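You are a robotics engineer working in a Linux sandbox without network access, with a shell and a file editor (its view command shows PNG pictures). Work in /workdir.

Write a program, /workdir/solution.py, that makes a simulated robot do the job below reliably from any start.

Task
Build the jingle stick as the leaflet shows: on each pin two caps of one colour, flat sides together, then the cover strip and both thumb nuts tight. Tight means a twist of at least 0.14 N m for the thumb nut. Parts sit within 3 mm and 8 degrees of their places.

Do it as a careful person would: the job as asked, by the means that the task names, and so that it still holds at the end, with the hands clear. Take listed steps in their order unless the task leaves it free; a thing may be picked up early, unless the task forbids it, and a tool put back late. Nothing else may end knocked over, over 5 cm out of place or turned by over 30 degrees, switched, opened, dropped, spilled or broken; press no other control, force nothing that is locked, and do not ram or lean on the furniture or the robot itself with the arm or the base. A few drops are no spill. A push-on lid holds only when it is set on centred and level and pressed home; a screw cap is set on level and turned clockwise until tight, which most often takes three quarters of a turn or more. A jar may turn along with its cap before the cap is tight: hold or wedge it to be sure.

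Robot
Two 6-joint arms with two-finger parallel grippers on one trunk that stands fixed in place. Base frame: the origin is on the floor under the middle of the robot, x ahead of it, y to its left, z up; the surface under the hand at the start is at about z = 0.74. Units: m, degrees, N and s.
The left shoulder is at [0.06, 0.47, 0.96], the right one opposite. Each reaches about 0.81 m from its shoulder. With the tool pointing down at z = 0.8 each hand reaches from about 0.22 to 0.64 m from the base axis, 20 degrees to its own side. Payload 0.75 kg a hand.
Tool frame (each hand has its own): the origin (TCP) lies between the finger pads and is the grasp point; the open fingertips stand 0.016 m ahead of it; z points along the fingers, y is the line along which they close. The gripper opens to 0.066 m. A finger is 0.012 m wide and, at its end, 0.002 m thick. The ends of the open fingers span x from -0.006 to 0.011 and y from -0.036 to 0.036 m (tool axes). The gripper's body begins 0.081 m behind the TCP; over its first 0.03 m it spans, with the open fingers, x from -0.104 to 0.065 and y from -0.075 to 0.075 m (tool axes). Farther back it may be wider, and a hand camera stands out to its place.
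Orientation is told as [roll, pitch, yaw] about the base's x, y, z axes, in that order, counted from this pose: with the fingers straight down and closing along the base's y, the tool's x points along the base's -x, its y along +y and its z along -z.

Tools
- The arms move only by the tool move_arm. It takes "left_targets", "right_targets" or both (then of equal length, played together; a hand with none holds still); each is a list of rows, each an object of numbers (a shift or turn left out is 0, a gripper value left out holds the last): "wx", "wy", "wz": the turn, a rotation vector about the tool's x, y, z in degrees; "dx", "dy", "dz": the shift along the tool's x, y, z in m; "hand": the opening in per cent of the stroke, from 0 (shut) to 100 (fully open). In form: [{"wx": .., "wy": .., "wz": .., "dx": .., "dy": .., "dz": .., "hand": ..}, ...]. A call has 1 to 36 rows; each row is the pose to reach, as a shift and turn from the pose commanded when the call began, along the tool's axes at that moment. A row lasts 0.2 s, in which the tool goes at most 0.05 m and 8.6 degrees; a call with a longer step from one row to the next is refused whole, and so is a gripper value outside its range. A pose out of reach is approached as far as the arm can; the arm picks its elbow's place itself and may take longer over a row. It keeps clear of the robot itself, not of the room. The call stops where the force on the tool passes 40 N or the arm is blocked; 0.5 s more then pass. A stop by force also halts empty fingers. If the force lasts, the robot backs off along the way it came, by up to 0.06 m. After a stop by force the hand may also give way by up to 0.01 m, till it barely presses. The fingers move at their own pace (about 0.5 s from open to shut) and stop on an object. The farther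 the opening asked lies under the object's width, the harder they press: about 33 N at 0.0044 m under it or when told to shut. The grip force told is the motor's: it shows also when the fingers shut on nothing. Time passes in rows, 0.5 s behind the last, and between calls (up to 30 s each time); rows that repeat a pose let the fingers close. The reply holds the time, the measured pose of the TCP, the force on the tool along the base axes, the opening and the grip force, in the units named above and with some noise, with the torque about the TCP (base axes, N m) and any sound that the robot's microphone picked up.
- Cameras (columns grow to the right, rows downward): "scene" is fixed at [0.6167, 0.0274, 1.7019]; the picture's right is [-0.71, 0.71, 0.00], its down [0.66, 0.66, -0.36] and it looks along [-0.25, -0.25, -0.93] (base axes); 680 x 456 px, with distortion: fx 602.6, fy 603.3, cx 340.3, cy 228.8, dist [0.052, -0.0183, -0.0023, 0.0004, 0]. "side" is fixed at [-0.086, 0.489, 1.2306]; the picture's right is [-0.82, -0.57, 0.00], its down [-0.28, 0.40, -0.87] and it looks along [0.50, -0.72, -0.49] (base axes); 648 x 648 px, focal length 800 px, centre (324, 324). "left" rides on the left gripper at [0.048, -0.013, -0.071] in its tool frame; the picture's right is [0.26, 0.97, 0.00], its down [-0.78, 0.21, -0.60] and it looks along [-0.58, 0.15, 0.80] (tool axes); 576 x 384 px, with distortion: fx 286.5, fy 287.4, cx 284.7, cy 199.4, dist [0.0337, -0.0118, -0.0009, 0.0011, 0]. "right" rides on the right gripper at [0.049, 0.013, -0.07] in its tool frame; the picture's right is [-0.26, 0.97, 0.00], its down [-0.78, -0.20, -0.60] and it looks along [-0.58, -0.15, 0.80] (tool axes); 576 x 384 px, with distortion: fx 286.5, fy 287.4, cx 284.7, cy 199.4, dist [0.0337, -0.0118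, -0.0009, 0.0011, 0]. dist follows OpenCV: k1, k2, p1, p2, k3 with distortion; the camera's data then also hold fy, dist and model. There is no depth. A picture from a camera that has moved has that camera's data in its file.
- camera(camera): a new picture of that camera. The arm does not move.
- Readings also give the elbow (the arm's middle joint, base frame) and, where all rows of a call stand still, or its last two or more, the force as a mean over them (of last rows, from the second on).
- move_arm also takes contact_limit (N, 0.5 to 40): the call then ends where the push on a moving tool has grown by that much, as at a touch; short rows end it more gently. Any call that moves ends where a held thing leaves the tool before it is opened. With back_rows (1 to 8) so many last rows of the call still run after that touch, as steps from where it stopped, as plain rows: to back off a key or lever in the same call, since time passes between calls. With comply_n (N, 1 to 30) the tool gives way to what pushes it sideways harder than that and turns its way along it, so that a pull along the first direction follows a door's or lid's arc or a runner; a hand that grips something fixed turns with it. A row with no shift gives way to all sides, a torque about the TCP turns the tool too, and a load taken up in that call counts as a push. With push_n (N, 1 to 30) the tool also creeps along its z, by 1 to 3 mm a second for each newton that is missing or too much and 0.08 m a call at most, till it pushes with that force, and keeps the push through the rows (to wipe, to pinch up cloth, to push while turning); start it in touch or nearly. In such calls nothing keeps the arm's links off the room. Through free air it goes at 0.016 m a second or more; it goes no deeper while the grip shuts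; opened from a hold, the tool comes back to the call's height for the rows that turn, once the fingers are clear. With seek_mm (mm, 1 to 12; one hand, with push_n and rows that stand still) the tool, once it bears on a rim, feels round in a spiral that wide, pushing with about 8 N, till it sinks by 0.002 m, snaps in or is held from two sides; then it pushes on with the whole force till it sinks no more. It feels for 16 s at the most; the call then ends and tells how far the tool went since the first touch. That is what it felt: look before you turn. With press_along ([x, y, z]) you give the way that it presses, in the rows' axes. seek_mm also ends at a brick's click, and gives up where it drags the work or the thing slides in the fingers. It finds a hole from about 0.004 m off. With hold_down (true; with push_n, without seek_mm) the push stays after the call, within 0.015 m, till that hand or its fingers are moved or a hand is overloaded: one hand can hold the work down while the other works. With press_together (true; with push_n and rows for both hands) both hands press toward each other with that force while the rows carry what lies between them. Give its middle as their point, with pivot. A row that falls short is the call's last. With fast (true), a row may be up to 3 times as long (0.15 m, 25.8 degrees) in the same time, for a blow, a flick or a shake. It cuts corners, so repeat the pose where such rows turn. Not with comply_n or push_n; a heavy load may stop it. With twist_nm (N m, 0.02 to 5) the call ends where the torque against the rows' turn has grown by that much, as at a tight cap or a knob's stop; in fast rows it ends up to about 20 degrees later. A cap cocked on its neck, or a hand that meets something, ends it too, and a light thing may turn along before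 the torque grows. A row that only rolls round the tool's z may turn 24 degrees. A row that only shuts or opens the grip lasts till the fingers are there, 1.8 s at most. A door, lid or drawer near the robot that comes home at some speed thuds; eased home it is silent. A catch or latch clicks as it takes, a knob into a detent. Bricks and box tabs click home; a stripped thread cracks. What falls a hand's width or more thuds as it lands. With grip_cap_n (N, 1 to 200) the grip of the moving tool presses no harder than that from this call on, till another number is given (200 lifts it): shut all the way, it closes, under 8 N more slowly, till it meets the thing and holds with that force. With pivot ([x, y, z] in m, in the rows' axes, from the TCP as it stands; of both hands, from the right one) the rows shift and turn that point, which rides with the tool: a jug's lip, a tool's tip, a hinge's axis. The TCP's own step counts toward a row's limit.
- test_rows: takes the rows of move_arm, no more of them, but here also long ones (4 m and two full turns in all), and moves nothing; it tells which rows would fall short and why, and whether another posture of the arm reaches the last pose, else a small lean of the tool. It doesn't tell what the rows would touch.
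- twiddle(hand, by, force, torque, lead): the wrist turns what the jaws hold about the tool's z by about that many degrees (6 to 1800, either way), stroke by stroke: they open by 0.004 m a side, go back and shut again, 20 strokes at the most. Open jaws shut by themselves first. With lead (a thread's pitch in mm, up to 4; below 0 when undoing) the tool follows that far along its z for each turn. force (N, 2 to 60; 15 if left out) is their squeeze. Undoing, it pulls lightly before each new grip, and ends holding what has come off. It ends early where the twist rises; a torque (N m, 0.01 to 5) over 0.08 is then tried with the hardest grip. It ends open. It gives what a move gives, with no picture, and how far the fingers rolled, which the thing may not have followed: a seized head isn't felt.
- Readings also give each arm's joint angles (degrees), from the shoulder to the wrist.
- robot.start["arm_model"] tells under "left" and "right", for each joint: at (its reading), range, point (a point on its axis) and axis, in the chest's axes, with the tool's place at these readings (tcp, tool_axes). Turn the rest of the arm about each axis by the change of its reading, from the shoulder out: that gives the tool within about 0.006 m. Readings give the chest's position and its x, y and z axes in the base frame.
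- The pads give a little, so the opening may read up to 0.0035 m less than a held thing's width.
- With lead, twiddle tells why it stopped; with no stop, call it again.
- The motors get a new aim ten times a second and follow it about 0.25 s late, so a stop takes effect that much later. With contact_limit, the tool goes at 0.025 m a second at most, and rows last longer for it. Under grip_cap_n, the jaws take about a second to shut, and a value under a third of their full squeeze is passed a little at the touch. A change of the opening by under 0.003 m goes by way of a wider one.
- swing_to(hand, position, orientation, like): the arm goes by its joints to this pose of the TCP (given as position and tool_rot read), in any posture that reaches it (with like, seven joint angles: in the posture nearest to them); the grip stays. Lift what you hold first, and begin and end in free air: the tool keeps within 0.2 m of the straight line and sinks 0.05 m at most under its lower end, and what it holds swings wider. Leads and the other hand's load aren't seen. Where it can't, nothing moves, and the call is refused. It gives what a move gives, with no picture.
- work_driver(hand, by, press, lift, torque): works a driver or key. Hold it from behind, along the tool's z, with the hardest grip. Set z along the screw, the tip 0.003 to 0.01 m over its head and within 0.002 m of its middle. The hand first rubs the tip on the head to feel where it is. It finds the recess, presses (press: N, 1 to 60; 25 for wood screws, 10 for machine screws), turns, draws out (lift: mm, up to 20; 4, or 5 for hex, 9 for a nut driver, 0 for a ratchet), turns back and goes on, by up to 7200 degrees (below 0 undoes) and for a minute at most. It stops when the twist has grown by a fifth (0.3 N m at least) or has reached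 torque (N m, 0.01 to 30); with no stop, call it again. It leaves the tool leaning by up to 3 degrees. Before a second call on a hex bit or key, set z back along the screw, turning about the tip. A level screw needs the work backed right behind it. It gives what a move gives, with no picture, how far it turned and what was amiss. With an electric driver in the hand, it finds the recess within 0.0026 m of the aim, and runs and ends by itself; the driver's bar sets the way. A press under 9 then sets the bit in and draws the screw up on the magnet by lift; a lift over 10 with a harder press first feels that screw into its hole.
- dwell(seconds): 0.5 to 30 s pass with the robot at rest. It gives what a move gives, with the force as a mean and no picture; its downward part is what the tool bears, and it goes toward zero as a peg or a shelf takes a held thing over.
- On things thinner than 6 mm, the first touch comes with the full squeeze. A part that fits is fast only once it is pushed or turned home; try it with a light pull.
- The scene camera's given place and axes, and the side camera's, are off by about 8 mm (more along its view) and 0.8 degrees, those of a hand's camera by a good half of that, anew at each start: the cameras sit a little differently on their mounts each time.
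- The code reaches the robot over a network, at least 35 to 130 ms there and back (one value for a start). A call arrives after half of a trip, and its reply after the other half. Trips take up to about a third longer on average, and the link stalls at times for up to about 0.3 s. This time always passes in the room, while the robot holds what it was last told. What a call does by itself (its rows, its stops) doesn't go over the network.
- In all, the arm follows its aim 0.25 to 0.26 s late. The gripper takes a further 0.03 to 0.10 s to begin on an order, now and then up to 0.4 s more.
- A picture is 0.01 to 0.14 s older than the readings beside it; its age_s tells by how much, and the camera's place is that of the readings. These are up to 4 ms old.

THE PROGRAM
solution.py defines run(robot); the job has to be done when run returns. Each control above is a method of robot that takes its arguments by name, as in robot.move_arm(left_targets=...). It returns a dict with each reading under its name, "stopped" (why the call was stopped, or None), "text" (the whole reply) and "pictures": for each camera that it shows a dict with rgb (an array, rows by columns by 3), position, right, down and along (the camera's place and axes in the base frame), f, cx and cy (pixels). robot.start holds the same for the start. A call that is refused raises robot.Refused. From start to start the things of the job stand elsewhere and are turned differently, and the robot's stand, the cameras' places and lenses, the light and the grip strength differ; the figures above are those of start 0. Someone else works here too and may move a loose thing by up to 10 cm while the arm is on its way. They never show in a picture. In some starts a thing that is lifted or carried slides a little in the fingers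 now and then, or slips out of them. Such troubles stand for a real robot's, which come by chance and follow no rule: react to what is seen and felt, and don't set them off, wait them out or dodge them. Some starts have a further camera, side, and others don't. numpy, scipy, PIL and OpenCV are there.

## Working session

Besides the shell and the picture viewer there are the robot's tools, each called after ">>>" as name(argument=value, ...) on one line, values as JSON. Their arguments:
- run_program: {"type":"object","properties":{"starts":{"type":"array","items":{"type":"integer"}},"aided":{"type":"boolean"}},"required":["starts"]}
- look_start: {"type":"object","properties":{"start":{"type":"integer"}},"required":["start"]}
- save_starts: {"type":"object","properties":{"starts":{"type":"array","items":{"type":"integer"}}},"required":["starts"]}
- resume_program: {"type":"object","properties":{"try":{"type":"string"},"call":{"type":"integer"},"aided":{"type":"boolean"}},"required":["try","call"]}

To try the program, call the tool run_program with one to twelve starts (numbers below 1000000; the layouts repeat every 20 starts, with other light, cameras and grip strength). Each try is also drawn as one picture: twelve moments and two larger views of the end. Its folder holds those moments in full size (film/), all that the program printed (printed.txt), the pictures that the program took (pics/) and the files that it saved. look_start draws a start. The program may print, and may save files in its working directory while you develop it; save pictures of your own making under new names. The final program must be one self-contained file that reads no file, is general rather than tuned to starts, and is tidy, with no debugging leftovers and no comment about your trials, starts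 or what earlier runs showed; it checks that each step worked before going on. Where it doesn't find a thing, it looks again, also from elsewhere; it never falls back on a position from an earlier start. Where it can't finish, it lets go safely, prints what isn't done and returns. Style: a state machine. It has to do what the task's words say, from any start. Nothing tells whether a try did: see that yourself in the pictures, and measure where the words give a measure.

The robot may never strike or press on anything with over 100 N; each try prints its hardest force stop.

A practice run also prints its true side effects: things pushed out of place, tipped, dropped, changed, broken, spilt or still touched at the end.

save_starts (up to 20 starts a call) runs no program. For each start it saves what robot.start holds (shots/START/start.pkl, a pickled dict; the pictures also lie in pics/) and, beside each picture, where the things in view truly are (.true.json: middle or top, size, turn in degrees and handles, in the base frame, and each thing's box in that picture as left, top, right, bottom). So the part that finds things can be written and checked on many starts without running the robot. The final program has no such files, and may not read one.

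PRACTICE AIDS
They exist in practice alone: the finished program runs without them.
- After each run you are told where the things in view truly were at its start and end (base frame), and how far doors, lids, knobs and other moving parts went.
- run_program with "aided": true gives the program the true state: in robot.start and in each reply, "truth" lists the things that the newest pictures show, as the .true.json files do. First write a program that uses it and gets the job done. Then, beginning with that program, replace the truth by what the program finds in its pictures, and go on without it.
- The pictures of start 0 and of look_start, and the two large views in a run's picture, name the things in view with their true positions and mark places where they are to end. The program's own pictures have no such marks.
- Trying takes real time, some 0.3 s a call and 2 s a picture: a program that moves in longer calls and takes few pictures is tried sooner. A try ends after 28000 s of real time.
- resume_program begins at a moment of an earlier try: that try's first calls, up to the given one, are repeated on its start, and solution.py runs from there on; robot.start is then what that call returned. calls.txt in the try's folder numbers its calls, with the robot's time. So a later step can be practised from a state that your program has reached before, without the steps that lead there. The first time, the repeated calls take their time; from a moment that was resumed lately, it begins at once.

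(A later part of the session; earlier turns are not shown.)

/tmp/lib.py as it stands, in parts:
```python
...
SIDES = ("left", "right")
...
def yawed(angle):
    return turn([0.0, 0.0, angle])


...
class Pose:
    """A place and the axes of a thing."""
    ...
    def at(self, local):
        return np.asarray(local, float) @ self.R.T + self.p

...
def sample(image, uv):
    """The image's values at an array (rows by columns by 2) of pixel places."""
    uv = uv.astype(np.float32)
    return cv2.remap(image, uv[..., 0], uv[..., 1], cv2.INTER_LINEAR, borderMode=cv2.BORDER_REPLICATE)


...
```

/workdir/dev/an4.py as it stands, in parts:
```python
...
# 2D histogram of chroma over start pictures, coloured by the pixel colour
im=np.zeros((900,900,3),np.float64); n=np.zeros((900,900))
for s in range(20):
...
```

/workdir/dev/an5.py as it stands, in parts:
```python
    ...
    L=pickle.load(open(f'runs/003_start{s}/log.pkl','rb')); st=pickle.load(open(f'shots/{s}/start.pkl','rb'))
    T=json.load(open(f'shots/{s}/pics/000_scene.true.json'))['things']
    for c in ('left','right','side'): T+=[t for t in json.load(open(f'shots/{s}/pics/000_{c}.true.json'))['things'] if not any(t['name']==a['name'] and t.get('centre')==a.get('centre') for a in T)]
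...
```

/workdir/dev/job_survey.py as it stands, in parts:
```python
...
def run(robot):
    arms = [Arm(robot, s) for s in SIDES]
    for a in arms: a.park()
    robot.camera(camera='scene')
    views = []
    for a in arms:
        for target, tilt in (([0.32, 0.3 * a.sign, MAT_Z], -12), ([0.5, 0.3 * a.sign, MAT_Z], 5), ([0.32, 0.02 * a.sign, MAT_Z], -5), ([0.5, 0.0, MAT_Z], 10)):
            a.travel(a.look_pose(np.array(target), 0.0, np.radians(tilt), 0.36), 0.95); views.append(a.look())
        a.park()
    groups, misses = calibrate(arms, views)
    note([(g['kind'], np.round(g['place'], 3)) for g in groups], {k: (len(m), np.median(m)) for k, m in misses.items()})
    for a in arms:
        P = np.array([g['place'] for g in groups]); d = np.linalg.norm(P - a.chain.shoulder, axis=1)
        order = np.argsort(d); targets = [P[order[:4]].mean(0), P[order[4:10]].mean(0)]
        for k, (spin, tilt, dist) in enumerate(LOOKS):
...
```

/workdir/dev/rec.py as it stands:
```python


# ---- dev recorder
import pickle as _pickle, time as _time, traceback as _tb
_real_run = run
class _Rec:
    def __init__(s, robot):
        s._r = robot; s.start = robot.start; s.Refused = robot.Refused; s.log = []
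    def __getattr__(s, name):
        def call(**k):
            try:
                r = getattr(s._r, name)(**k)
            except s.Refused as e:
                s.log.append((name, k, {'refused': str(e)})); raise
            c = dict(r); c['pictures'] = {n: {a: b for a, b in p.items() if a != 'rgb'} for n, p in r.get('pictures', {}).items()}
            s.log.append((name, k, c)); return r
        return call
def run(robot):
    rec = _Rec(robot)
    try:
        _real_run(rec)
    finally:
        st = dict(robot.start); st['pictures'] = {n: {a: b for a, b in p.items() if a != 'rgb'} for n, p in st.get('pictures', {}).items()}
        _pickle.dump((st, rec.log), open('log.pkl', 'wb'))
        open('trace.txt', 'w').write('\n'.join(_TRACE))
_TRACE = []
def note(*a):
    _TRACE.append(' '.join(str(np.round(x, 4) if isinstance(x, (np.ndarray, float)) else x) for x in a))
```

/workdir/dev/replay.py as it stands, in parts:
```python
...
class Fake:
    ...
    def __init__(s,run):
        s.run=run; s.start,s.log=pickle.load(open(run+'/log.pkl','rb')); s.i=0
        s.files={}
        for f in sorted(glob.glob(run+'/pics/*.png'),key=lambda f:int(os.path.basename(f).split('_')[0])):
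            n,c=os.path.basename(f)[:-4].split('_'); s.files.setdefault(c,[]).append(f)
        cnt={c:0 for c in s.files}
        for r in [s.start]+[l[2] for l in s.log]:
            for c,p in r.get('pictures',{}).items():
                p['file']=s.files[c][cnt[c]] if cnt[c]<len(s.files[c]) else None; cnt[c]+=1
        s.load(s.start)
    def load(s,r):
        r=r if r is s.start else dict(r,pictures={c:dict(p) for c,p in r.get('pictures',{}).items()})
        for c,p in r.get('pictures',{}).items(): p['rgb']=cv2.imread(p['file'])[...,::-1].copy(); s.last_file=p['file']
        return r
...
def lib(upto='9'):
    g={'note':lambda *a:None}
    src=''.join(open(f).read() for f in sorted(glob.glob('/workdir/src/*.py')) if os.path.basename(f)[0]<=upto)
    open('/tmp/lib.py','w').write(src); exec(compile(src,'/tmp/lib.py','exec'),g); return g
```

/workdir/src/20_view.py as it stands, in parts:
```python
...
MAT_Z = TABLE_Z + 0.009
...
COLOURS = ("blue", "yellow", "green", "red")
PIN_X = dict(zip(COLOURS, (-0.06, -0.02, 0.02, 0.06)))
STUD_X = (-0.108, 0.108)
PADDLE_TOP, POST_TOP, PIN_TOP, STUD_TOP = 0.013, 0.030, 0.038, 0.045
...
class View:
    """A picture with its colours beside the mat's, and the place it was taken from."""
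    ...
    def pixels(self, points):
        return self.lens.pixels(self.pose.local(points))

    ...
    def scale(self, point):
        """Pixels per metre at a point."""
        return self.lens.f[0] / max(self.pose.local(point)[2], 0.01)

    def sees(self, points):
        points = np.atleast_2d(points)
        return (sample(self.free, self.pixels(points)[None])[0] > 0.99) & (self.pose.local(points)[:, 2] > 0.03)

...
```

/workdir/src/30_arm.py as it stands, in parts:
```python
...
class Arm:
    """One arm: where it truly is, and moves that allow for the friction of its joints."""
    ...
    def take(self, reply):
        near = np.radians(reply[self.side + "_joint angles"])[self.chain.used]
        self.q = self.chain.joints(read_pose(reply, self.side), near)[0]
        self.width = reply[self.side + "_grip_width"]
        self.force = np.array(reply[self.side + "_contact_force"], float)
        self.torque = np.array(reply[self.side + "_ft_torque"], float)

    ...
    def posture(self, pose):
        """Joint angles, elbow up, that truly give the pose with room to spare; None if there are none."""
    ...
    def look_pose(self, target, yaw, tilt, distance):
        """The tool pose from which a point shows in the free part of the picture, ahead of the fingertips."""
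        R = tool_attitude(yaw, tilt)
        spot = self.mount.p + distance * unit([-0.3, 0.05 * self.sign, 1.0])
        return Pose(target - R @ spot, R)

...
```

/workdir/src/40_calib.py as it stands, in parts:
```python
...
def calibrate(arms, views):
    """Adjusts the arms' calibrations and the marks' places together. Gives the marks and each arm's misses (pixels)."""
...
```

View /workdir/start0/pics/000_scene.png

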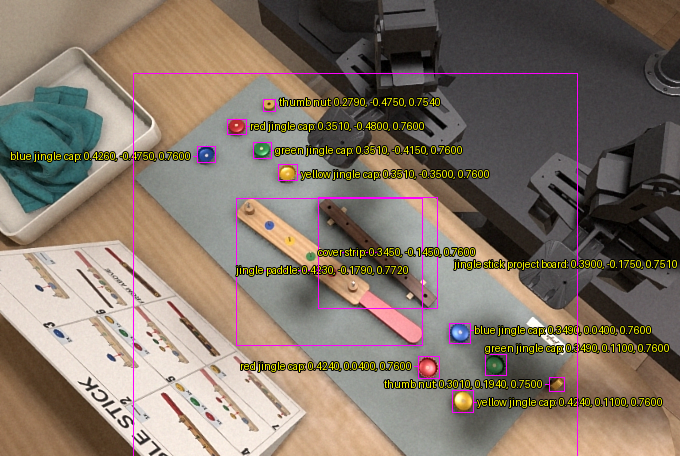

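```bash
cd /workdir && sed -i 's/(\[0.5, 0.0, MAT_Z\], 10))/([0.48, 0.05 * a.sign, MAT_Z], 20))/' dev/job_survey.py && python3 - <<'E'
import sys; sys.path.insert(0,'dev')
from replay import *
g=lib(); globals().update(g)
class R: pass
for s in (0,1,4):
    R.start=pickle.load(open(f'shots/{s}/start.pkl','rb'))
    for side in SIDES:
        a=Arm(R,side)
        for target, tilt in (([0.32, 0.3 * a.sign, MAT_Z], -12), ([0.5, 0.3 * a.sign, MAT_Z], 5), ([0.32, 0.02 * a.sign, MAT_Z], -5), ([0.48, 0.05*a.sign, MAT_Z], 20)):
            p=a.look_pose(np.array(target), 0.0, np.radians(tilt), 0.36)
            print(s,side,p.p, a.posture(p))
E
cat shots/0/pics/000_scene.true.json | head -c 3000
```

```text
0 left [0.32 0.3  1.03] [ 0.52 -0.02  1.72  0.1   1.63  0.51]
0 left [0.42 0.3  1.02] [ 0.47  0.1   1.6  -0.04  1.37  0.47]
0 left [0.29 0.02 1.03] [1.07 0.61 0.77 0.08 1.79 1.09]
0 left [0.33 0.05 0.99] [ 1.12  0.41  1.28 -0.32  1.3   1.18]
0 right [ 0.32 -0.3   1.03] [ 0.52 -0.02  1.71  0.1   1.63  0.51]
0 right [ 0.42 -0.3   1.02] [ 0.47  0.1   1.6  -0.04  1.37  0.47]
0 right [ 0.29 -0.02  1.03] [1.07 0.62 0.77 0.08 1.8  1.09]
0 right [ 0.34 -0.05  0.99] [ 1.12  0.41  1.28 -0.32  1.31  1.18]
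1 left [0.32 0.3  1.03] [ 0.52 -0.02  1.72  0.1   1.63  0.52]
1 left [0.42 0.3  1.02] [ 0.47  0.1   1.6  -0.04  1.37  0.48]
1 left [0.29 0.02 1.03] [1.07 0.62 0.77 0.08 1.8  1.09]
1 left [0.33 0.05 0.99] [ 1.12  0.41  1.28 -0.32  1.31  1.18]
1 right [ 0.32 -0.29  1.03] [ 0.53 -0.03  1.71  0.11  1.64  0.52]
1 right [ 0.42 -0.29  1.02] [ 0.48  0.08  1.6  -0.04  1.38  0.48]
1 right [ 0.29 -0.01  1.03] [1.08 0.62 0.75 0.08 1.81 1.1 ]
1 right [ 0.33 -0.04  0.99] [ 1.13  0.4   1.28 -0.32  1.32  1.19]
4 left [0.32 0.3  1.03] [ 0.52 -0.02  1.72  0.1   1.63  0.52]
4 left [0.42 0.3  1.02] [ 0.47  0.1   1.6  -0.04  1.37  0.47]
4 left [0.29 0.02 1.03] [1.07 0.62 0.77 0.08 1.8  1.09]
4 left [0.34 0.05 0.99] [ 1.12  0.41  1.28 -0.32  1.31  1.18]
4 right [ 0.32 -0.3   1.03] [ 0.52 -0.02  1.72  0.1   1.63  0.51]
4 right [ 0.42 -0.3   1.02] [ 0.47  0.1   1.6  -0.04  1.37  0.47]
4 right [ 0.29 -0.02  1.03] [1.07 0.62 0.77 0.08 1.79 1.09]
4 right [ 0.34 -0.05  0.99] [ 1.12  0.41  1.28 -0.32  1.3   1.18]
{"time_s": 0.0, "things": [{"name": "jingle paddle", "centre": [0.423, -0.179, 0.772], "size": [0.366, 0.042, 0.046], "yaw": 97.0, "tilt": 0, "foot_top_z": [0.749, 0.794], "box": [236, 198, 422, 345]}, {"name": "blue jingle cap", "centre": [0.349, 0.04, 0.76], "size": [0.032, 0.032, 0.006], "yaw": 90.0, "tilt": 180, "foot_top_z": [0.757, 0.763], "box": [449, 323, 470, 343]}, {"name": "blue jingle cap", "centre": [0.426, -0.475, 0.76], "size": [0.032, 0.032, 0.006], "yaw": 90.0, "tilt": 0, "foot_top_z": [0.757, 0.763], "box": [197, 146, 215, 162]}, {"name": "yellow jingle cap", "centre": [0.424, 0.11, 0.76], "size": [0.032, 0.032, 0.006], "yaw": 90.0, "tilt": 180, "foot_top_z": [0.757, 0.763], "box": [452, 390, 473, 412]}, {"name": "yellow jingle cap", "centre": [0.351, -0.35, 0.76], "size":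 [0.032, 0.032, 0.006], "yaw": 90.0, "tilt": 0, "foot_top_z": [0.757, 0.763], "box": [278, 164, 297, 180]}, {"name": "green jingle cap", "centre": [0.351, -0.415, 0.76], "size": [0.032, 0.032, 0.006], "yaw": 90.0, "tilt": 180, "foot_top_z": [0.757, 0.763], "box": [253, 142, 271, 158]}, {"name": "green jingle cap", "centre": [0.349, 0.11, 0.76], "size": [0.032, 0.032, 0.006], "yaw": 90.0, "tilt": 0, "foot_top_z": [0.757, 0.763], "box": [485, 354, 506, 375]}, {"name": "red jingle cap", "centre": [0.351, -0.48, 0.76], "size": [0.032, 0.032, 0.006], "yaw": 90.0, "tilt": 180, "foot_top_z": [0.757, 0.763], "box": [227, 119, 246, 134]}, {"name": "red jingle cap", "centre": [0.424, 0.04, 0.76], "size": [0.032, 0.032, 0.006], "yaw": 90.0, "tilt": 0, "foot_top_z": [0.757, 0.763], "box": [418, 356, 439, 378]}, {"name": "cover strip", "centre": [0.345, -0.145, 0.76], "size": [0.248, 0.022, 0.007], "yaw": -90.0, "tilt": 0, "foot_top_z": [0.757, 0.764], "box": [318, 197, 437, 308]}, {"name": "thumb nut", "centre": [0.301, 0.194, 0.75], "size": [0.021, 0.02, 0.01], "yaw": 177.0, "tilt": 90, "foot_top_z": [0.74, 0.76], "box": [549, 377, 564, 391]}, {"name": "thumb nut", "centre": [0.279, -0.475, 0.754], "size": [0.021, 0.02, 0.01], "yaw": 6.0, "tilt": 0, "foot_top_z": [0.749, 0.758], "box": [263, 99, 275, 111]}, {"name": "jingle stick project board", "centre": [0.39, -0.175, 0.751], "size": [0.72, 0.3, 0.022], "yaw": -90.0, "tilt": 0, "foot_top_z": [0.74, 0.762], "box": [133, 73, 577, 460]}]}
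```

```bash
cd /workdir && cat > dev/build.sh <<'E'
#!/bin/sh
# usage: dev/build.sh [job file]  -> dev build with recorder
cd /workdir
cat src/*.py $1 dev/rec.py > solution.py
python3 -m py_compile solution.py && echo built
E
chmod +x dev/build.sh && dev/build.sh dev/job_survey.py
```

```text
built
```

>>> run_program(starts=[0,3,6])

```text
start 0: the program ran to its end; ended at 170 s after 111 calls; force stops 0; side effects: none; picture: runs/006_start0/film.png
truly, at the start (base frame, m): jingle paddle middle [0.423, -0.179, 0.772], turned 97.0 degrees; blue jingle cap middle [0.349, 0.04, 0.76], turned 90.0 degrees; blue jingle cap middle [0.426, -0.475, 0.76], turned 90.0 degrees; yellow jingle cap middle [0.424, 0.11, 0.76], turned 90.0 degrees; yellow jingle cap middle [0.351, -0.35, 0.76], turned 90.0 degrees; green jingle cap middle [0.351, -0.415, 0.76], turned 90.0 degrees; green jingle cap middle [0.349, 0.11, 0.76], turned 90.0 degrees; red jingle cap middle [0.351, -0.48, 0.76], turned 90.0 degrees; red jingle cap middle [0.424, 0.04, 0.76], turned 90.0 degrees; cover strip middle [0.345, -0.145, 0.76], turned -90.0 degrees; thumb nut middle [0.301, 0.194, 0.75], turned 177.0 degrees; thumb nut middle [0.279, -0.475, 0.754], turned 6.0 degrees; jingle stick project board middle [0.39, -0.175, 0.751], turned -90.0 degrees
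truly, at the end (base frame, m): jingle paddle middle [0.423, -0.179, 0.772], turned 97.0 degrees; blue jingle cap middle [0.349, 0.04, 0.76], turned 90.0 degrees; blue jingle cap middle [0.426, -0.475, 0.76], turned 90.0 degrees; yellow jingle cap middle [0.424, 0.11, 0.76], turned 90.0 degrees; yellow jingle cap middle [0.351, -0.35, 0.76], turned 90.0 degrees; green jingle cap middle [0.351, -0.415, 0.76], turned 90.0 degrees; green jingle cap middle [0.349, 0.11, 0.76], turned 90.0 degrees; red jingle cap middle [0.351, -0.48, 0.76], turned 90.0 degrees; red jingle cap middle [0.424, 0.04, 0.76], turned 90.0 degrees; cover strip middle [0.345, -0.145, 0.76], turned -90.0 degrees; thumb nut middle [0.301, 0.194, 0.75], turned 177.0 degrees; thumb nut middle [0.279, -0.475, 0.754], turned 6.0 degrees; teal t-shirt middle [0.61, -0.678, 0.776], its own corners (two of the hem, then the upper outer ends) [[0.605, -0.599, 0.745], [0.613, -0.671, 0.745], [0.511, -0.727, 0.745], [0.686, -0.623, 0.745]], the middle of its top edge [0.587, -0.762, 0.749], 20% lying open; shirt basket middle [0.6, -0.674, 0.765], turned -180.0 degrees; jingle stick project board middle [0.39, -0.175, 0.751], turned -90.0 degrees

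start 3: the program ran to its end; ended at 167 s after 111 calls; force stops 0; side effects: none; picture: runs/006_start3/film.png
truly, at the start (base frame, m): jingle paddle middle [0.385, -0.041, 0.772], turned -93.0 degrees; blue jingle cap middle [0.312, 0.205, 0.76], turned 87.0 degrees; blue jingle cap middle [0.361, -0.314, 0.76], turned 87.0 degrees; yellow jingle cap middle [0.39, 0.271, 0.76], turned 87.0 degrees; yellow jingle cap middle [0.292, -0.185, 0.76], turned 87.0 degrees; green jingle cap middle [0.289, -0.25, 0.76], turned 87.0 degrees; green jingle cap middle [0.315, 0.274, 0.76], turned 87.0 degrees; red jingle cap middle [0.286, -0.315, 0.76], turned 87.0 degrees; red jingle cap middle [0.387, 0.201, 0.76], turned 87.0 degrees; cover strip middle [0.298, 0.02, 0.76], turned -93.0 degrees; thumb nut middle [0.462, 0.089, 0.754], turned -59.0 degrees; thumb nut middle [0.291, -0.411, 0.745], turned 123.0 degrees; jingle stick project board middle [0.341, -0.012, 0.751], turned -93.0 degrees; jingle stick leaflet middle [0.644, -0.105, 0.873], turned -87.0 degrees
truly, at the end (base frame, m): jingle paddle middle [0.385, -0.041, 0.772], turned -93.0 degrees; blue jingle cap middle [0.312, 0.205, 0.76], turned 87.0 degrees; blue jingle cap middle [0.361, -0.314, 0.76], turned 87.0 degrees; yellow jingle cap middle [0.39, 0.271, 0.76], turned 87.0 degrees; yellow jingle cap middle [0.292, -0.185, 0.76], turned 87.0 degrees; green jingle cap middle [0.289, -0.25, 0.76], turned 87.0 degrees; green jingle cap middle [0.315, 0.274, 0.76], turned 87.0 degrees; red jingle cap middle [0.286, -0.315, 0.76], turned 87.0 degrees; red jingle cap middle [0.387, 0.201, 0.76], turned 87.0 degrees; cover strip middle [0.298, 0.02, 0.76], turned -93.0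 degrees; thumb nut middle [0.462, 0.089, 0.754], turned -59.0 degrees; thumb nut middle [0.291, -0.411, 0.745], turned 123.0 degrees; teal t-shirt middle [0.559, -0.528, 0.776], its own corners (two of the hem, then the upper outer ends) [[0.555, -0.449, 0.745], [0.563, -0.521, 0.745], [0.461, -0.577, 0.745], [0.636, -0.473, 0.745]], the middle of its top edge [0.536, -0.612, 0.749], 20% lying open; shirt basket middle [0.55, -0.525, 0.765], turned -180.0 degrees

start 6: the program ran to its end; ended at 164 s after 107 calls; force stops 0; side effects: none; picture: runs/006_start6/film.png
truly, at the start (base frame, m): jingle paddle middle [0.512, 0.026, 0.772], turned -92.0 degrees; blue jingle cap middle [0.36, 0.038, 0.76], turned 91.0 degrees; blue jingle cap middle [0.442, -0.476, 0.76], turned 91.0 degrees; yellow jingle cap middle [0.434, 0.109, 0.76], turned 91.0 degrees; yellow jingle cap middle [0.365, -0.352, 0.76], turned 91.0 degrees; green jingle cap middle [0.366, -0.417, 0.76], turned 91.0 degrees; green jingle cap middle [0.359, 0.108, 0.76], turned 91.0 degrees; red jingle cap middle [0.367, -0.482, 0.76], turned 91.0 degrees; red jingle cap middle [0.435, 0.039, 0.76], turned 91.0 degrees; cover strip middle [0.358, -0.147, 0.76], turned -89.0 degrees; thumb nut middle [0.293, -0.014, 0.754], turned -25.0 degrees; thumb nut middle [0.29, -0.189, 0.754], turned 52.0 degrees; jingle stick project board middle [0.403, -0.177, 0.751], turned -89.0 degrees; jingle stick leaflet middle [0.711, -0.128, 0.873], turned -86.0 degrees
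truly, at the end (base frame, m): jingle paddle middle [0.512, 0.026, 0.772], turned -92.0 degrees; blue jingle cap middle [0.36, 0.038, 0.76], turned 91.0 degrees; blue jingle cap middle [0.442, -0.476, 0.76], turned 91.0 degrees; yellow jingle cap middle [0.434, 0.109, 0.76], turned 91.0 degrees; yellow jingle cap middle [0.365, -0.352, 0.76], turned 91.0 degrees; green jingle cap middle [0.366, -0.417, 0.76], turned 91.0 degrees; green jingle cap middle [0.359, 0.108, 0.76], turned 91.0 degrees; red jingle cap middle [0.367, -0.482, 0.76], turned 91.0 degrees; red jingle cap middle [0.435, 0.039, 0.76], turned 91.0 degrees; cover strip middle [0.358, -0.147, 0.76], turned -89.0 degrees; thumb nut middle [0.293, -0.014, 0.754], turned -25.0 degrees; thumb nut middle [0.29, -0.189, 0.754], turned 52.0 degrees; teal t-shirt middle [0.609, -0.678, 0.776], its own corners (two of the hem, then the upper outer ends) [[0.605, -0.599, 0.745], [0.613, -0.671, 0.745], [0.511, -0.727, 0.745], [0.686, -0.623, 0.745]], the middle of its top edge [0.586, -0.762, 0.749], 20% lying open; shirt basket middle [0.6, -0.675, 0.765], turned -180.0 degrees; jingle stick project board middle [0.403, -0.177, 0.751], turned -89.0 degrees
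```

```bash
cd /workdir && for s in 0 3 6; do echo == $s; sed 's/array//g; s/np.float64//g' runs/006_start$s/trace.txt; echo; done; ls runs/006_start0/pics | head -50 | tr '\n' ' '
```

```text
== 0
[('green cap', ([0.342, 0.113, 0.759])), ('blue cap', ([0.344, 0.044, 0.76 ])), ('yellow cap', ([0.419, 0.115, 0.76 ])), ('yellow dot', ([0.292, 0.192, 0.762])), ('red cap', ([0.417, 0.044, 0.759])), ('strip hole', ([ 0.34 , -0.164,  0.763])), ('strip hole', ([ 0.34 , -0.12 ,  0.763])), ('strip hole', ([ 0.339, -0.076,  0.764])), ('strip hole', ([ 0.339, -0.034,  0.764])), ('yellow dot', ([ 0.429, -0.253,  0.762])), ('yellow cap', ([ 0.347, -0.347,  0.757])), ('green dot', ([ 0.424, -0.209,  0.762])), ('strip hole', ([ 0.341, -0.208,  0.764])), ('strip hole', ([ 0.342, -0.25 ,  0.763])), ('red dot', ([ 0.418, -0.166,  0.762]))] {'left': (12, (0.11133075298635586)), 'right': (22, (0.10729092946721111))}
[('green cap', ([0.3432, 0.1124, 0.7587])), ('blue cap', ([0.3439, 0.0427, 0.7639])), ('yellow cap', ([0.4183, 0.1132, 0.764 ])), ('yellow dot', ([0.2935, 0.1913, 0.762 ])), ('red cap', ([0.4186, 0.0435, 0.7582])), ('strip hole', ([ 0.3408, -0.1645,  0.7635])), ('strip hole', ([ 0.3407, -0.1205,  0.7635])), ('strip hole', ([ 0.3402, -0.0766,  0.7635])), ('strip hole', ([ 0.3396, -0.0345,  0.7636])), ('yellow dot', ([ 0.4297, -0.2538,  0.762 ])), ('yellow cap', ([ 0.3474, -0.3476,  0.7569])), ('green dot', ([ 0.424 , -0.2102,  0.762 ])), ('strip hole', ([ 0.3413, -0.2085,  0.7635])), ('strip hole', ([ 0.3418, -0.2505,  0.7635])), ('red dot', ([ 0.4183, -0.1665,  0.762 ]))] {'left': (47, (0.2118944568651473)), 'right': (22, (0.13977028245131579))}
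left -0.5 -0.4 0.5 | -0.3 -0.0 -0.6 | -0.4 0.1 -0.5 | 0.9 -0.3 0.6 | -1.1 1.6 -1.3 | -0.3 0.0 -1.1 [0.2082 0.7986 0.7006 0.0956 0.2489 0.1904] [-0.027   0.0589  0.1149]
left 0.8 -0.8 -0.2 | 1.0 -0.4 0.0 | 0.5 -0.1 1.2 | -1.1 1.0 -0.4 | 1.9 -2.7 2.0 | -1.4 1.8 -1.0 [0.2065 0.8198 0.5527 0.099  0.2489 0.2347] [-0.1476  0.0688 -0.14  ]
left 0.8 -0.6 0.9 | -0.3 -0.2 -0.1 | -0.3 -0.0 0.0 | -0.3 0.2 0.1 | 1.0 -0.7 0.1 | -0.4 1.2 0.7 [0.2091 0.8242 0.5527 0.0865 0.2489 0.27  ] [ 0.4363  0.1307 -0.0659]
left -2.0 -0.7 0.3 | -1.1 -0.5 -0.3 | 1.4 1.4 -0.2 | 0.8 -0.7 1.4 | -0.8 -0.3 -1.2 | 0.1 0.5 0.6 [0.2309 0.7884 0.4997 0.0647 0.2024 0.27  ] [ 0.0598 -0.0863 -0.1148]
[('green cap', ([0.343 , 0.1119, 0.7578])), ('blue cap', ([0.3437, 0.042 , 0.7629])), ('yellow cap', ([0.4181, 0.1126, 0.7632])), ('yellow dot', ([0.2932, 0.1901, 0.762 ])), ('red cap', ([0.4186, 0.0427, 0.7568])), ('strip hole', ([ 0.3405, -0.1646,  0.7633])), ('strip hole', ([ 0.3403, -0.1207,  0.7633])), ('strip hole', ([ 0.3398, -0.0768,  0.7634])), ('strip hole', ([ 0.3394, -0.0348,  0.7634])), ('yellow dot', ([ 0.4292, -0.2539,  0.7621])), ('yellow cap', ([ 0.3473, -0.3476,  0.7563])), ('green cap', ([ 0.3478, -0.4129,  0.7624])), ('strip hole', ([ 0.3409, -0.2086,  0.7634])), ('strip hole', ([ 0.3413, -0.2505,  0.7633])), ('blue cap', ([ 0.4232, -0.4721,  0.7569])), ('blue dot', ([ 0.435 , -0.2976,  0.7621])), ('red dot', ([ 0.4177, -0.1665,  0.7621])), ('green dot', ([ 0.4236, -0.2102,  0.7621])), ('strip hole', ([ 0.4236, -0.1329,  0.7636])), ('strip hole', ([ 0.4077, -0.1294,  0.7635])), ('strip hole', ([ 0.4144, -0.1236,  0.7636]))] {'left': (47, (0.23769244061848002)), 'right': (85, (0.31157279217869577))}
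right -4.5 0.7 0.6 | 2.9 2.3 1.8 | -0.3 -0.4 1.5 | -0.3 -0.4 -2.4 | 1.3 0.1 0.4 | -2.1 0.3 -0.4 [0.3152 0.6465 0.4683 0.04   0.2314 0.1601] [ 0.1008  0.3354 -0.2801]
right 0.2 0.3 2.4 | -0.5 -0.9 -1.3 | 1.0 -0.2 0.5 | 1.1 0.2 -0.6 | -2.2 -0.3 -0.9 | 1.9 0.5 -0.4 [0.29   0.5886 0.4438 0.0553 0.1688 0.1645] [ 0.2227 -0.3768  0.107 ]
right 0.7 0.3 1.1 | -0.8 -0.4 -1.2 | 0.6 1.4 0.8 | 0.1 0.2 -0.0 | -1.6 -1.1 -0.3 | -0.7 -0.6 -0.3 [0.3057 0.5886 0.4068 0.0869 0.133  0.215 ] [-0.1672  0.1854  0.0027]
right -0.4 1.1 -0.3 | 0.3 0.1 0.6 | 1.2 -0.5 0.9 | -0.3 -0.2 -0.4 | 0.5 -0.4 -0.2 | -2.0 0.1 0.1 [0.2991 0.5525 0.3592 0.04   0.1061 0.2426] [-0.0701  0.3637 -0.2369]
== 3
[('blue cap', ([0.311, 0.207, 0.763])), ('yellow dot', ([0.389, 0.039, 0.762])), ('green cap', ([0.315, 0.276, 0.758])), ('strip hole', ([0.303, 0.13 , 0.763])), ('red dot', ([ 0.385, -0.049,  0.762])), ('strip hole', ([ 0.293, -0.086,  0.763])), ('strip hole', ([ 0.295, -0.044,  0.763])), ('strip hole', ([ 0.297, -0.   ,  0.764])), ('strip hole', ([0.301, 0.088, 0.763])), ('yellow cap', ([0.391, 0.276, 0.76 ])), ('blue cap', ([ 0.362, -0.312,  0.758])), ('green dot', ([ 0.387, -0.004,  0.762])), ('green cap', ([ 0.29 , -0.249,  0.763])), ('strip hole', ([ 0.378, -0.093,  0.764]))] {'left': (15, (0.11576504735789128)), 'right': (20, (0.11777286578641594))}
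[('blue dot', ([0.3903, 0.0832, 0.762 ])), ('blue cap', ([0.311 , 0.2058, 0.7625])), ('yellow dot', ([0.3884, 0.0392, 0.762 ])), ('green cap', ([0.3141, 0.2756, 0.7567])), ('strip hole', ([0.3024, 0.1294, 0.7634])), ('red dot', ([ 0.3846, -0.0489,  0.762 ])), ('strip hole', ([ 0.2926, -0.0866,  0.7635])), ('strip hole', ([ 0.2943, -0.0445,  0.7635])), ('strip hole', ([ 2.964e-01, -7.000e-04,  7.636e-01])), ('strip hole', ([0.3005, 0.0876, 0.7634])), ('yellow cap', ([0.3892, 0.2724, 0.7623])), ('red cap', ([0.3857, 0.2025, 0.7564])), ('blue cap', ([ 0.3621, -0.3124,  0.7586])), ('green dot', ([ 0.3865, -0.0048,  0.762 ])), ('green cap', ([ 0.2899, -0.2491,  0.7634])), ('strip hole', ([0.2986, 0.0434, 0.7636])), ('strip hole', ([ 0.3777, -0.0937,  0.7635]))] {'left': (59, (0.25099088897226574)), 'right': (21, (0.16862401775059274))}
left -0.8 -0.2 -0.1 | 1.4 -1.0 1.0 | 0.4 0.2 0.4 | 0.4 0.2 0.3 | -1.8 2.2 -2.3 | -1.1 1.8 -0.7 [0.1947 0.7005 0.4714 0.0916 0.1516 0.2041] [ 0.5879  0.3798 -0.144 ]
left 3.4 -1.3 2.1 | -0.8 1.3 -2.4 | 3.2 -2.8 3.8 | -0.1 -0.6 -1.2 | -0.5 -0.3 0.8 | 0.4 0.1 -0.9 [0.2056 0.5947 0.4358 0.0916 0.1799 0.2237] [0.1154 0.0345 0.0971]
left 0.9 0.9 1.4 | 0.9 0.4 -1.1 | -1.5 1.5 -1.3 | -0.4 0.6 0.2 | 2.8 -1.9 1.6 | -0.5 -0.9 0.5 [0.213  0.6046 0.3324 0.0777 0.1463 0.2563] [-0.4158 -0.2121 -0.0766]
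left 0.9 -0.7 -0.1 | -0.0 0.0 0.7 | -0.7 1.7 -0.6 | -0.7 0.0 -1.3 | 0.9 -1.1 1.3 | -0.2 1.0 -0.5 [0.2154 0.5608 0.3576 0.04   0.1597 0.2076] [ 0.3228 -0.0706 -0.4642]
[('blue dot', ([0.3903, 0.0835, 0.762 ])), ('blue cap', ([0.311 , 0.206 , 0.7625])), ('yellow dot', ([0.3885, 0.0395, 0.762 ])), ('green cap', ([0.314 , 0.2759, 0.7569])), ('strip hole', ([0.3024, 0.1296, 0.7634])), ('red dot', ([ 0.3845, -0.0484,  0.762 ])), ('strip hole', ([ 0.2925, -0.0863,  0.7636])), ('strip hole', ([ 0.2944, -0.0443,  0.7634])), ('strip hole', ([ 2.964e-01, -4.000e-04,  7.635e-01])), ('strip hole', ([0.3005, 0.0878, 0.7634])), ('yellow cap', ([0.389 , 0.2726, 0.7624])), ('red cap', ([0.3856, 0.2028, 0.7565])), ('blue cap', ([ 0.3621, -0.3115,  0.7574])), ('green dot', ([ 0.3864, -0.0044,  0.762 ])), ('green cap', ([ 0.2901, -0.2483,  0.7626])), ('yellow cap', ([ 0.293 , -0.1832,  0.7568])), ('red cap', ([ 0.2871, -0.3136,  0.7622])), ('strip hole', ([0.2986, 0.0435, 0.7635])), ('strip hole', ([ 0.3774, -0.0931,  0.7635])), ('strip hole', ([ 0.3943, -0.0879,  0.7636]))] {'left': (59, (0.2732821621636063)), 'right': (73, (0.21035303441849343))}
right 3.2 4.3 3.1 | -0.9 -0.3 0.8 | -0.6 -0.7 -0.6 | 0.7 0.3 -0.6 | 1.3 0.3 1.6 | -0.9 0.2 -0.1 [0.2449 0.5699 0.4372 0.0994 0.1403 0.2119] [-0.2378 -0.0742 -0.0093]
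right 0.1 -1.3 0.7 | -0.9 -0.2 -1.0 | -0.3 0.9 0.2 | -0.3 1.2 0.5 | 1.5 -0.2 0.3 | -0.3 -0.6 -0.8 [0.2607 0.5868 0.4763 0.0904 0.1474 0.2011] [ 0.0924 -0.2418  0.3875]
right 0.4 0.2 -1.7 | -0.1 -0.1 -1.2 | -0.1 -0.1 0.6 | -0.1 -0.1 0.9 | 0.3 1.3 0.3 | 2.2 1.4 1.8 [0.2559 0.607  0.5342 0.055  0.1867 0.2011] [ 0.378  -0.3319  0.1079]
right 1.9 -1.8 1.0 | 0.9 -0.1 -0.7 | 0.3 -0.5 0.2 | 0.3 -0.7 0.6 | -0.1 0.3 -0.1 | 0.1 -0.0 -0.5 [0.258  0.6123 0.5467 0.1301 0.1778 0.2295] [0.0869 0.1858 0.1194]
== 6
[('green cap', ([0.359, 0.111, 0.758])), ('yellow dot', ([0.516, 0.11 , 0.762])), ('green dot', ([0.515, 0.066, 0.762])), ('blue cap', ([0.362, 0.041, 0.76 ])), ('yellow cap', ([0.436, 0.114, 0.76 ])), ('red dot', ([0.514, 0.021, 0.762])), ('red cap', ([0.435, 0.043, 0.758])), ('strip hole', ([ 0.36 , -0.166,  0.763])), ('strip hole', ([ 0.36 , -0.122,  0.764])), ('strip hole', ([ 0.359, -0.078,  0.764])), ('strip hole', ([ 0.358, -0.036,  0.763])), ('strip hole', ([ 0.361, -0.21 ,  0.764])), ('strip hole', ([ 0.363, -0.252,  0.763]))] {'left': (18, (0.11802706905233759)), 'right': (19, (0.11911204855333238))}
[('green cap', ([0.3579, 0.1116, 0.7573])), ('blue dot', ([0.5152, 0.1538, 0.762 ])), ('yellow dot', ([0.514 , 0.1101, 0.7619])), ('green dot', ([0.5128, 0.0663, 0.7619])), ('blue cap', ([0.3594, 0.0415, 0.7628])), ('yellow cap', ([0.4333, 0.1133, 0.7622])), ('red dot', ([0.5113, 0.0219, 0.762 ])), ('red cap', ([0.4345, 0.0432, 0.7562])), ('strip hole', ([ 0.3589, -0.1652,  0.7636])), ('strip hole', ([ 0.3581, -0.1214,  0.7636])), ('strip hole', ([ 0.3571, -0.0775,  0.7636])), ('strip hole', ([ 0.356 , -0.0355,  0.7636])), ('strip hole', ([ 0.36  , -0.2092,  0.7636])), ('strip hole', ([ 0.3612, -0.251 ,  0.7635]))] {'left': (53, (0.2613933508246185)), 'right': (19, (0.15257916366834573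))}
left -0.4 -1.0 0.1 | 0.9 -0.3 0.3 | 0.1 1.3 0.7 | 0.6 -0.4 0.9 | -0.3 -1.3 0.6 | -0.6 0.6 -1.8 [0.2788 0.8437 0.5297 0.0602 0.0849 0.2188] [0.1777 0.159  0.2068]
left -0.7 -0.3 1.5 | -0.7 0.4 -0.5 | 1.4 -0.3 0.8 | -0.1 1.7 -0.9 | 0.3 0.1 0.3 | -0.1 0.0 -1.4 [0.2743 0.8487 0.4501 0.0596 0.0849 0.2516] [-0.1348  0.0422 -0.2135]
left 0.1 -0.4 0.4 | 0.9 -0.7 -0.9 | 1.4 0.4 0.3 | -0.3 0.6 0.1 | -0.7 -0.2 -0.3 | -1.5 0.5 0.8 [0.2873 0.8632 0.343  0.0588 0.1158 0.2693] [-0.2343 -0.0175 -0.0215]
left -0.3 -2.5 -0.8 | -0.4 0.2 -0.1 | -0.5 0.9 -1.3 | 0.3 -0.1 0.0 | 0.9 -0.0 0.4 | 0.1 1.3 1.2 [0.2615 0.9375 0.4304 0.0858 0.1821 0.27  ] [-0.1552 -0.362   0.0046]
[('green cap', ([0.3588, 0.1119, 0.7567])), ('blue dot', ([0.5162, 0.1543, 0.762 ])), ('yellow dot', ([0.5151, 0.1107, 0.762 ])), ('green dot', ([0.514 , 0.0667, 0.7619])), ('blue cap', ([0.3604, 0.0417, 0.7626])), ('yellow cap', ([0.4341, 0.1136, 0.7624])), ('red dot', ([0.5127, 0.0223, 0.762 ])), ('red cap', ([0.4356, 0.0435, 0.7565])), ('strip hole', ([ 0.3601, -0.1654,  0.7635])), ('strip hole', ([ 0.3593, -0.1214,  0.7635])), ('strip hole', ([ 0.3581, -0.0776,  0.7636])), ('strip hole', ([ 0.3572, -0.0355,  0.7635])), ('yellow cap', ([ 0.3695, -0.3483,  0.758 ])), ('green cap', ([ 0.3711, -0.4135,  0.7643])), ('strip hole', ([ 0.3612, -0.2094,  0.7636])), ('strip hole', ([ 0.3623, -0.2513,  0.7636])), ('red cap', ([ 0.3728, -0.4777,  0.765 ]))] {'left': (53, (0.26417286386862454)), 'right': (70, (0.19593624429319673))}
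right 0.7 0.2 1.1 | -0.0 -0.6 -0.7 | 0.0 0.9 1.6 | -0.4 1.3 0.4 | -0.7 -0.1 -0.3 | 1.3 -0.0 -0.2 [0.1752 0.6705 0.4633 0.0437 0.0798 0.1669] [-0.0888 -0.185  -0.1987]
right 1.4 -1.1 -0.7 | 0.7 -0.9 0.4 | -0.7 0.0 1.1 | 0.2 0.9 0.3 | -0.5 -1.0 0.2 | -0.2 -0.8 -1.4 [0.2104 0.6291 0.4385 0.0642 0.06   0.1825] [-0.213   0.1818  0.064 ]
right 1.2 1.0 1.6 | 0.6 0.2 0.2 | -0.8 -1.0 -1.7 | -0.8 -0.4 0.6 | 0.6 1.2 0.7 | -0.1 0.6 -0.3 [0.2104 0.6292 0.4388 0.0786 0.06   0.2194] [ 0.1315 -0.0141  0.0124]
right 1.0 -1.9 1.7 | -0.2 0.2 -0.6 | 0.6 1.3 1.1 | -0.5 0.1 -0.5 | -0.6 -0.4 -1.7 | 1.3 -0.8 -0.0 [0.2232 0.6109 0.5026 0.0749 0.1234 0.27  ] [-0.4471 -0.2008 -0.2869]
000_left.json 000_left.png 000_right.json 000_right.png 000_scene.json 000_scene.png 000_side.json 000_side.png 004_scene.json 004_scene.png 006_left.json 006_left.png 008_left.json 008_left.png 011_left.json 011_left.png 013_left.json 013_left.png 017_right.json 017_right.png 019_right.json 019_right.png 022_right.json 022_right.png 024_right.json 024_right.png 028_left.json 028_left.png 031_left.json 031_left.png 033_left.json 033_left.png 036_left.json 036_left.png 038_left.json 038_left.png 041_left.json 041_left.png 043_left.json 043_left.png 046_left.json 046_left.png 054_left.json 054_left.png 062_left.json 062_left.png 071_left.json 071_left.png 079_left.json 079_left.png 
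```

```bash
cd /workdir && cat > dev/an7.py <<'E'
import sys,json; sys.path.insert(0,'dev')
from replay import *
g=lib(); globals().update(g)
rows=[]
for s in range(20):
    st=pickle.load(open(f'shots/{s}/start.pkl','rb'))
    T=json.load(open(f'shots/{s}/pics/000_scene.true.json'))['things']
    p=[t for t in T if t['name']=='jingle paddle'][0]
    pic=st['pictures']['scene']; v=View(pic,np.ones(3))
    P=Pose([*p['centre'][:2],0.762],yawed(np.radians(p['yaw'])))
    xs,ys=np.meshgrid(np.arange(-0.22,0.22,0.0008),np.arange(-0.045,0.045,0.0008))
    im=sample(pic['rgb'],v.pixels(P.at(np.stack([xs,ys,0*xs],-1))))
    im=im.copy(); cv2.putText(im,str(s),(2,14),0,0.5,(255,0,255),1)
    rows.append(im); print(s,p['size'],[t['size'] for t in T if 'strip' in t['name']],set(tuple(t['size']) for t in T if 'cap' in t['name']),set(tuple(t['size']) for t in T if 'nut' in t['name']))
im=np.hstack([np.vstack(rows[:10]),np.vstack(rows[10:])])
cv2.imwrite('v/paddles.png',im[...,::-1])
E
python3 dev/an7.py
```

```text
0 [0.366, 0.042, 0.046] [[0.248, 0.022, 0.007]] {(0.032, 0.032, 0.006)} {(0.021, 0.02, 0.01)}
1 [0.366, 0.042, 0.046] [[0.248, 0.022, 0.007]] {(0.032, 0.032, 0.006)} {(0.021, 0.02, 0.01)}
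2 [0.366, 0.042, 0.046] [[0.248, 0.022, 0.007]] {(0.032, 0.032, 0.006)} {(0.021, 0.02, 0.01)}
3 [0.366, 0.042, 0.046] [[0.248, 0.022, 0.007]] {(0.032, 0.032, 0.006)} {(0.021, 0.02, 0.01)}
4 [0.366, 0.042, 0.046] [[0.248, 0.022, 0.007]] {(0.032, 0.032, 0.006)} {(0.021, 0.02, 0.01)}
5 [0.366, 0.042, 0.046] [[0.248, 0.022, 0.007]] {(0.032, 0.032, 0.006)} {(0.021, 0.02, 0.01)}
6 [0.366, 0.042, 0.046] [[0.248, 0.022, 0.007]] {(0.032, 0.032, 0.006)} {(0.021, 0.02, 0.01)}
7 [0.366, 0.042, 0.046] [[0.248, 0.022, 0.007]] {(0.032, 0.032, 0.006)} {(0.021, 0.02, 0.01)}
8 [0.366, 0.042, 0.046] [[0.248, 0.022, 0.007]] {(0.032, 0.032, 0.006)} {(0.021, 0.02, 0.01)}
9 [0.366, 0.042, 0.046] [[0.248, 0.022, 0.007]] {(0.032, 0.032, 0.006)} {(0.021, 0.02, 0.01)}
10 [0.366, 0.042, 0.046] [[0.248, 0.022, 0.007]] {(0.032, 0.032, 0.006)} {(0.021, 0.02, 0.01)}
11 [0.366, 0.042, 0.046] [[0.248, 0.022, 0.007]] {(0.032, 0.032, 0.006)} {(0.021, 0.02, 0.01)}
12 [0.366, 0.042, 0.046] [[0.248, 0.022, 0.007]] {(0.032, 0.032, 0.006)} {(0.021, 0.02, 0.01)}
13 [0.366, 0.042, 0.046] [[0.248, 0.022, 0.007]] {(0.032, 0.032, 0.006)} {(0.021, 0.02, 0.01)}
14 [0.366, 0.042, 0.046] [[0.248, 0.022, 0.007]] {(0.032, 0.032, 0.006)} {(0.021, 0.02, 0.01)}
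15 [0.366, 0.042, 0.046] [[0.248, 0.022, 0.007]] {(0.032, 0.032, 0.006)} {(0.021, 0.02, 0.01)}
16 [0.366, 0.042, 0.046] [[0.248, 0.022, 0.007]] {(0.032, 0.032, 0.006)} {(0.021, 0.02, 0.01)}
17 [0.366, 0.042, 0.046] [[0.248, 0.022, 0.007]] {(0.032, 0.032, 0.006)} {(0.021, 0.02, 0.01)}
18 [0.366, 0.042, 0.046] [[0.248, 0.022, 0.007]] {(0.032, 0.032, 0.006)} {(0.021, 0.02, 0.01)}
19 [0.366, 0.042, 0.046] [[0.248, 0.022, 0.007]] {(0.032, 0.032, 0.006)} {(0.021, 0.02, 0.01)}
```

View /workdir/v/paddles.png

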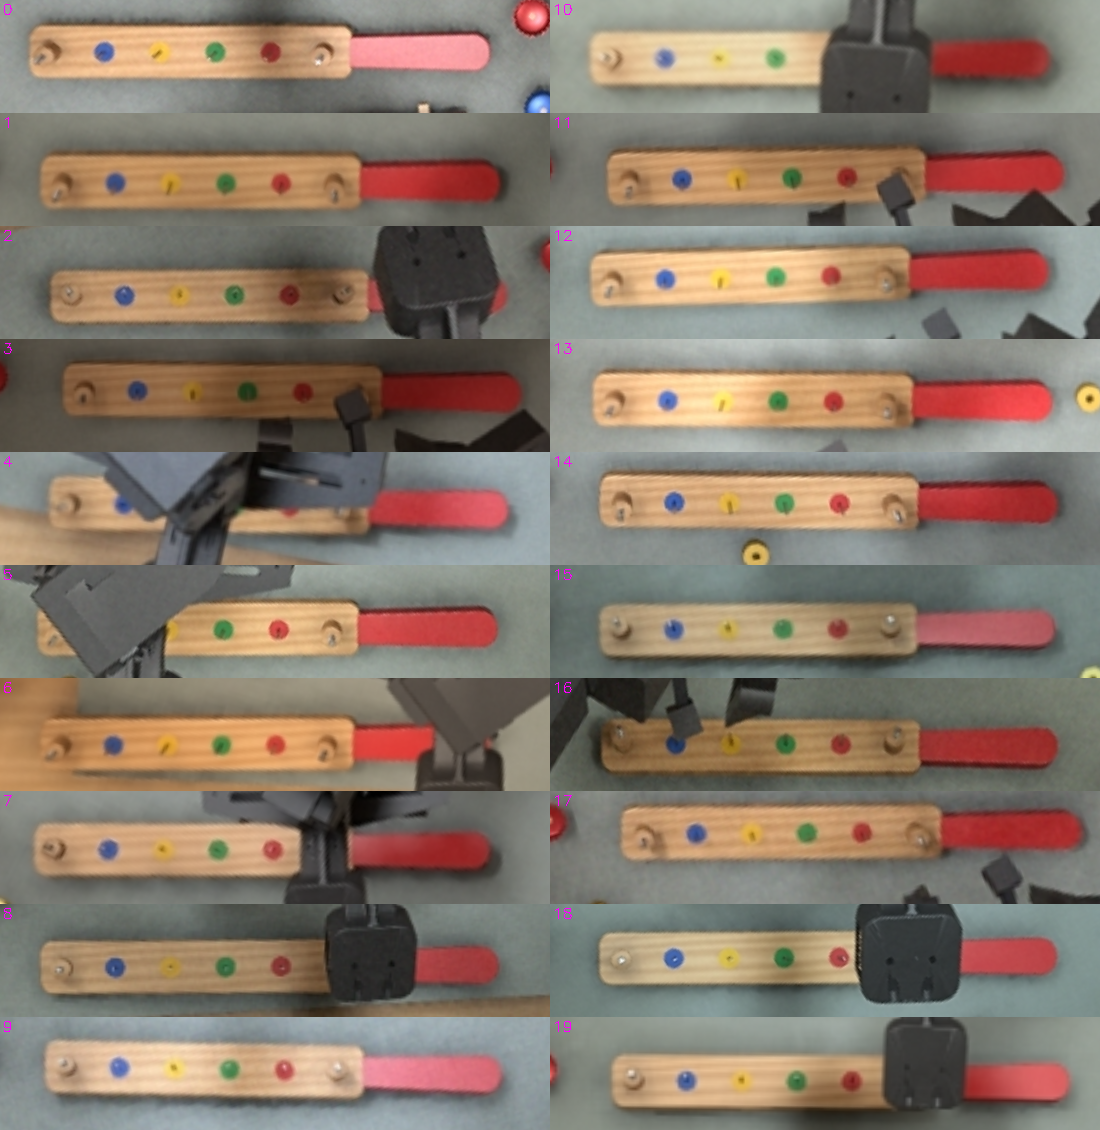

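```bash
cd /workdir && sed -i 's/(-0.06, -0.02, 0.02, 0.06)/(-0.066, -0.022, 0.022, 0.066)/' src/20_view.py && cat > dev/load.py <<'E'
import sys,json; sys.path.insert(0,'/workdir/dev')
from replay import *
G=lib(); globals().update(G)
def survey(run):
    """All hand views of a run, calibrated."""
    f=Fake(run); arms={s:Arm(f,s) for s in SIDES}; views=[]
    for n,k,r in f.log:
        if n=='camera':
            if k['camera'] in SIDES:
                r=f.load(r); a=arms[k['camera']]; v=View(r['pictures'][a.side],a.cast,a); v.raw=r['pictures'][a.side]['rgb']; v.file=f.last_file; views.append(v)
        elif 'refused' not in r:
            for a in arms.values(): a.take(r)
    return f,arms,views
def zoom(view,centre,half,k,curves=(),img=None):
    c=view.pixels(np.array(centre)); h=int(half*view.scale(np.array(centre))); n=k
    s=n/(2*h+1); xs,ys=np.meshgrid((np.arange(n)+.5)/s-h-.5+c[0],(np.arange(n)+.5)/s-h-.5+c[1])
    im=cv2.remap(view.raw if img is None else img,xs.astype(np.float32),ys.astype(np.float32),cv2.INTER_CUBIC)
    for pts in curves:
        uv=(view.pixels(pts)-c+h+.5)*s-.5
        for p in uv:
            if np.abs(p).max()<1e4: cv2.circle(im,tuple(np.round(p*16).astype(int)),10,(255,0,255),-1,cv2.LINE_AA,4)
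    return im
def ring(c,r,n=24):
    a=np.arange(n)*2*np.pi/n; return np.array(c)+r*np.stack([np.cos(a),np.sin(a),0*a],1)
def sheet(ims,cols,out):
    while len(ims)%cols: ims.append(ims[0]*0)
    cv2.imwrite(out,np.vstack([np.hstack(ims[i:i+cols]) for i in range(0,len(ims),cols)])[...,::-1])
E
cat > dev/an8.py <<'E'
from load import *
f,arms,views=survey('runs/006_start3')
groups,m=calibrate(list(arms.values()),views)
dots={g['kind'][:-4]:g['place'] for g in groups if 'dot' in g['kind']}
c=np.mean(list(dots.values()),0); d=dots['red']-dots['blue']; P=Pose([c[0],c[1],MAT_Z],yawed(np.arctan2(d[1],d[0])))
print(P.p,np.degrees(P.yaw))
pickle.dump(([a.calibration for a in arms.values()],P.p,P.R,[(g['kind'],g['place']) for g in groups]),open('/tmp/c3.pkl','wb'))
ims=[]
for x,curves in ((0.108,lambda x:[ring([x,0,POST_TOP],0.008),ring([x,0,PADDLE_TOP],0.008),ring([x,0,STUD_TOP],0.003,8)]),(0.066,lambda x:[ring([x,0,PADDLE_TOP],0.0075),np.array([[x,0,z] for z in np.arange(0.013,0.046,0.005)])])):
    cen=P.at([x,0,0.026])
    vs=sorted([v for v in views if v.sees(cen)[0]],key=lambda v:-v.scale(cen))[:8]
    for v in vs: ims.append(zoom(v,cen,0.028,300,[P.at(c) for c in curves(x)]))
sheet(ims,4,'v/a.png')
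E
python3 dev/an8.py
```

```text
[0.39 0.02 0.75] -92.57030409238033
```

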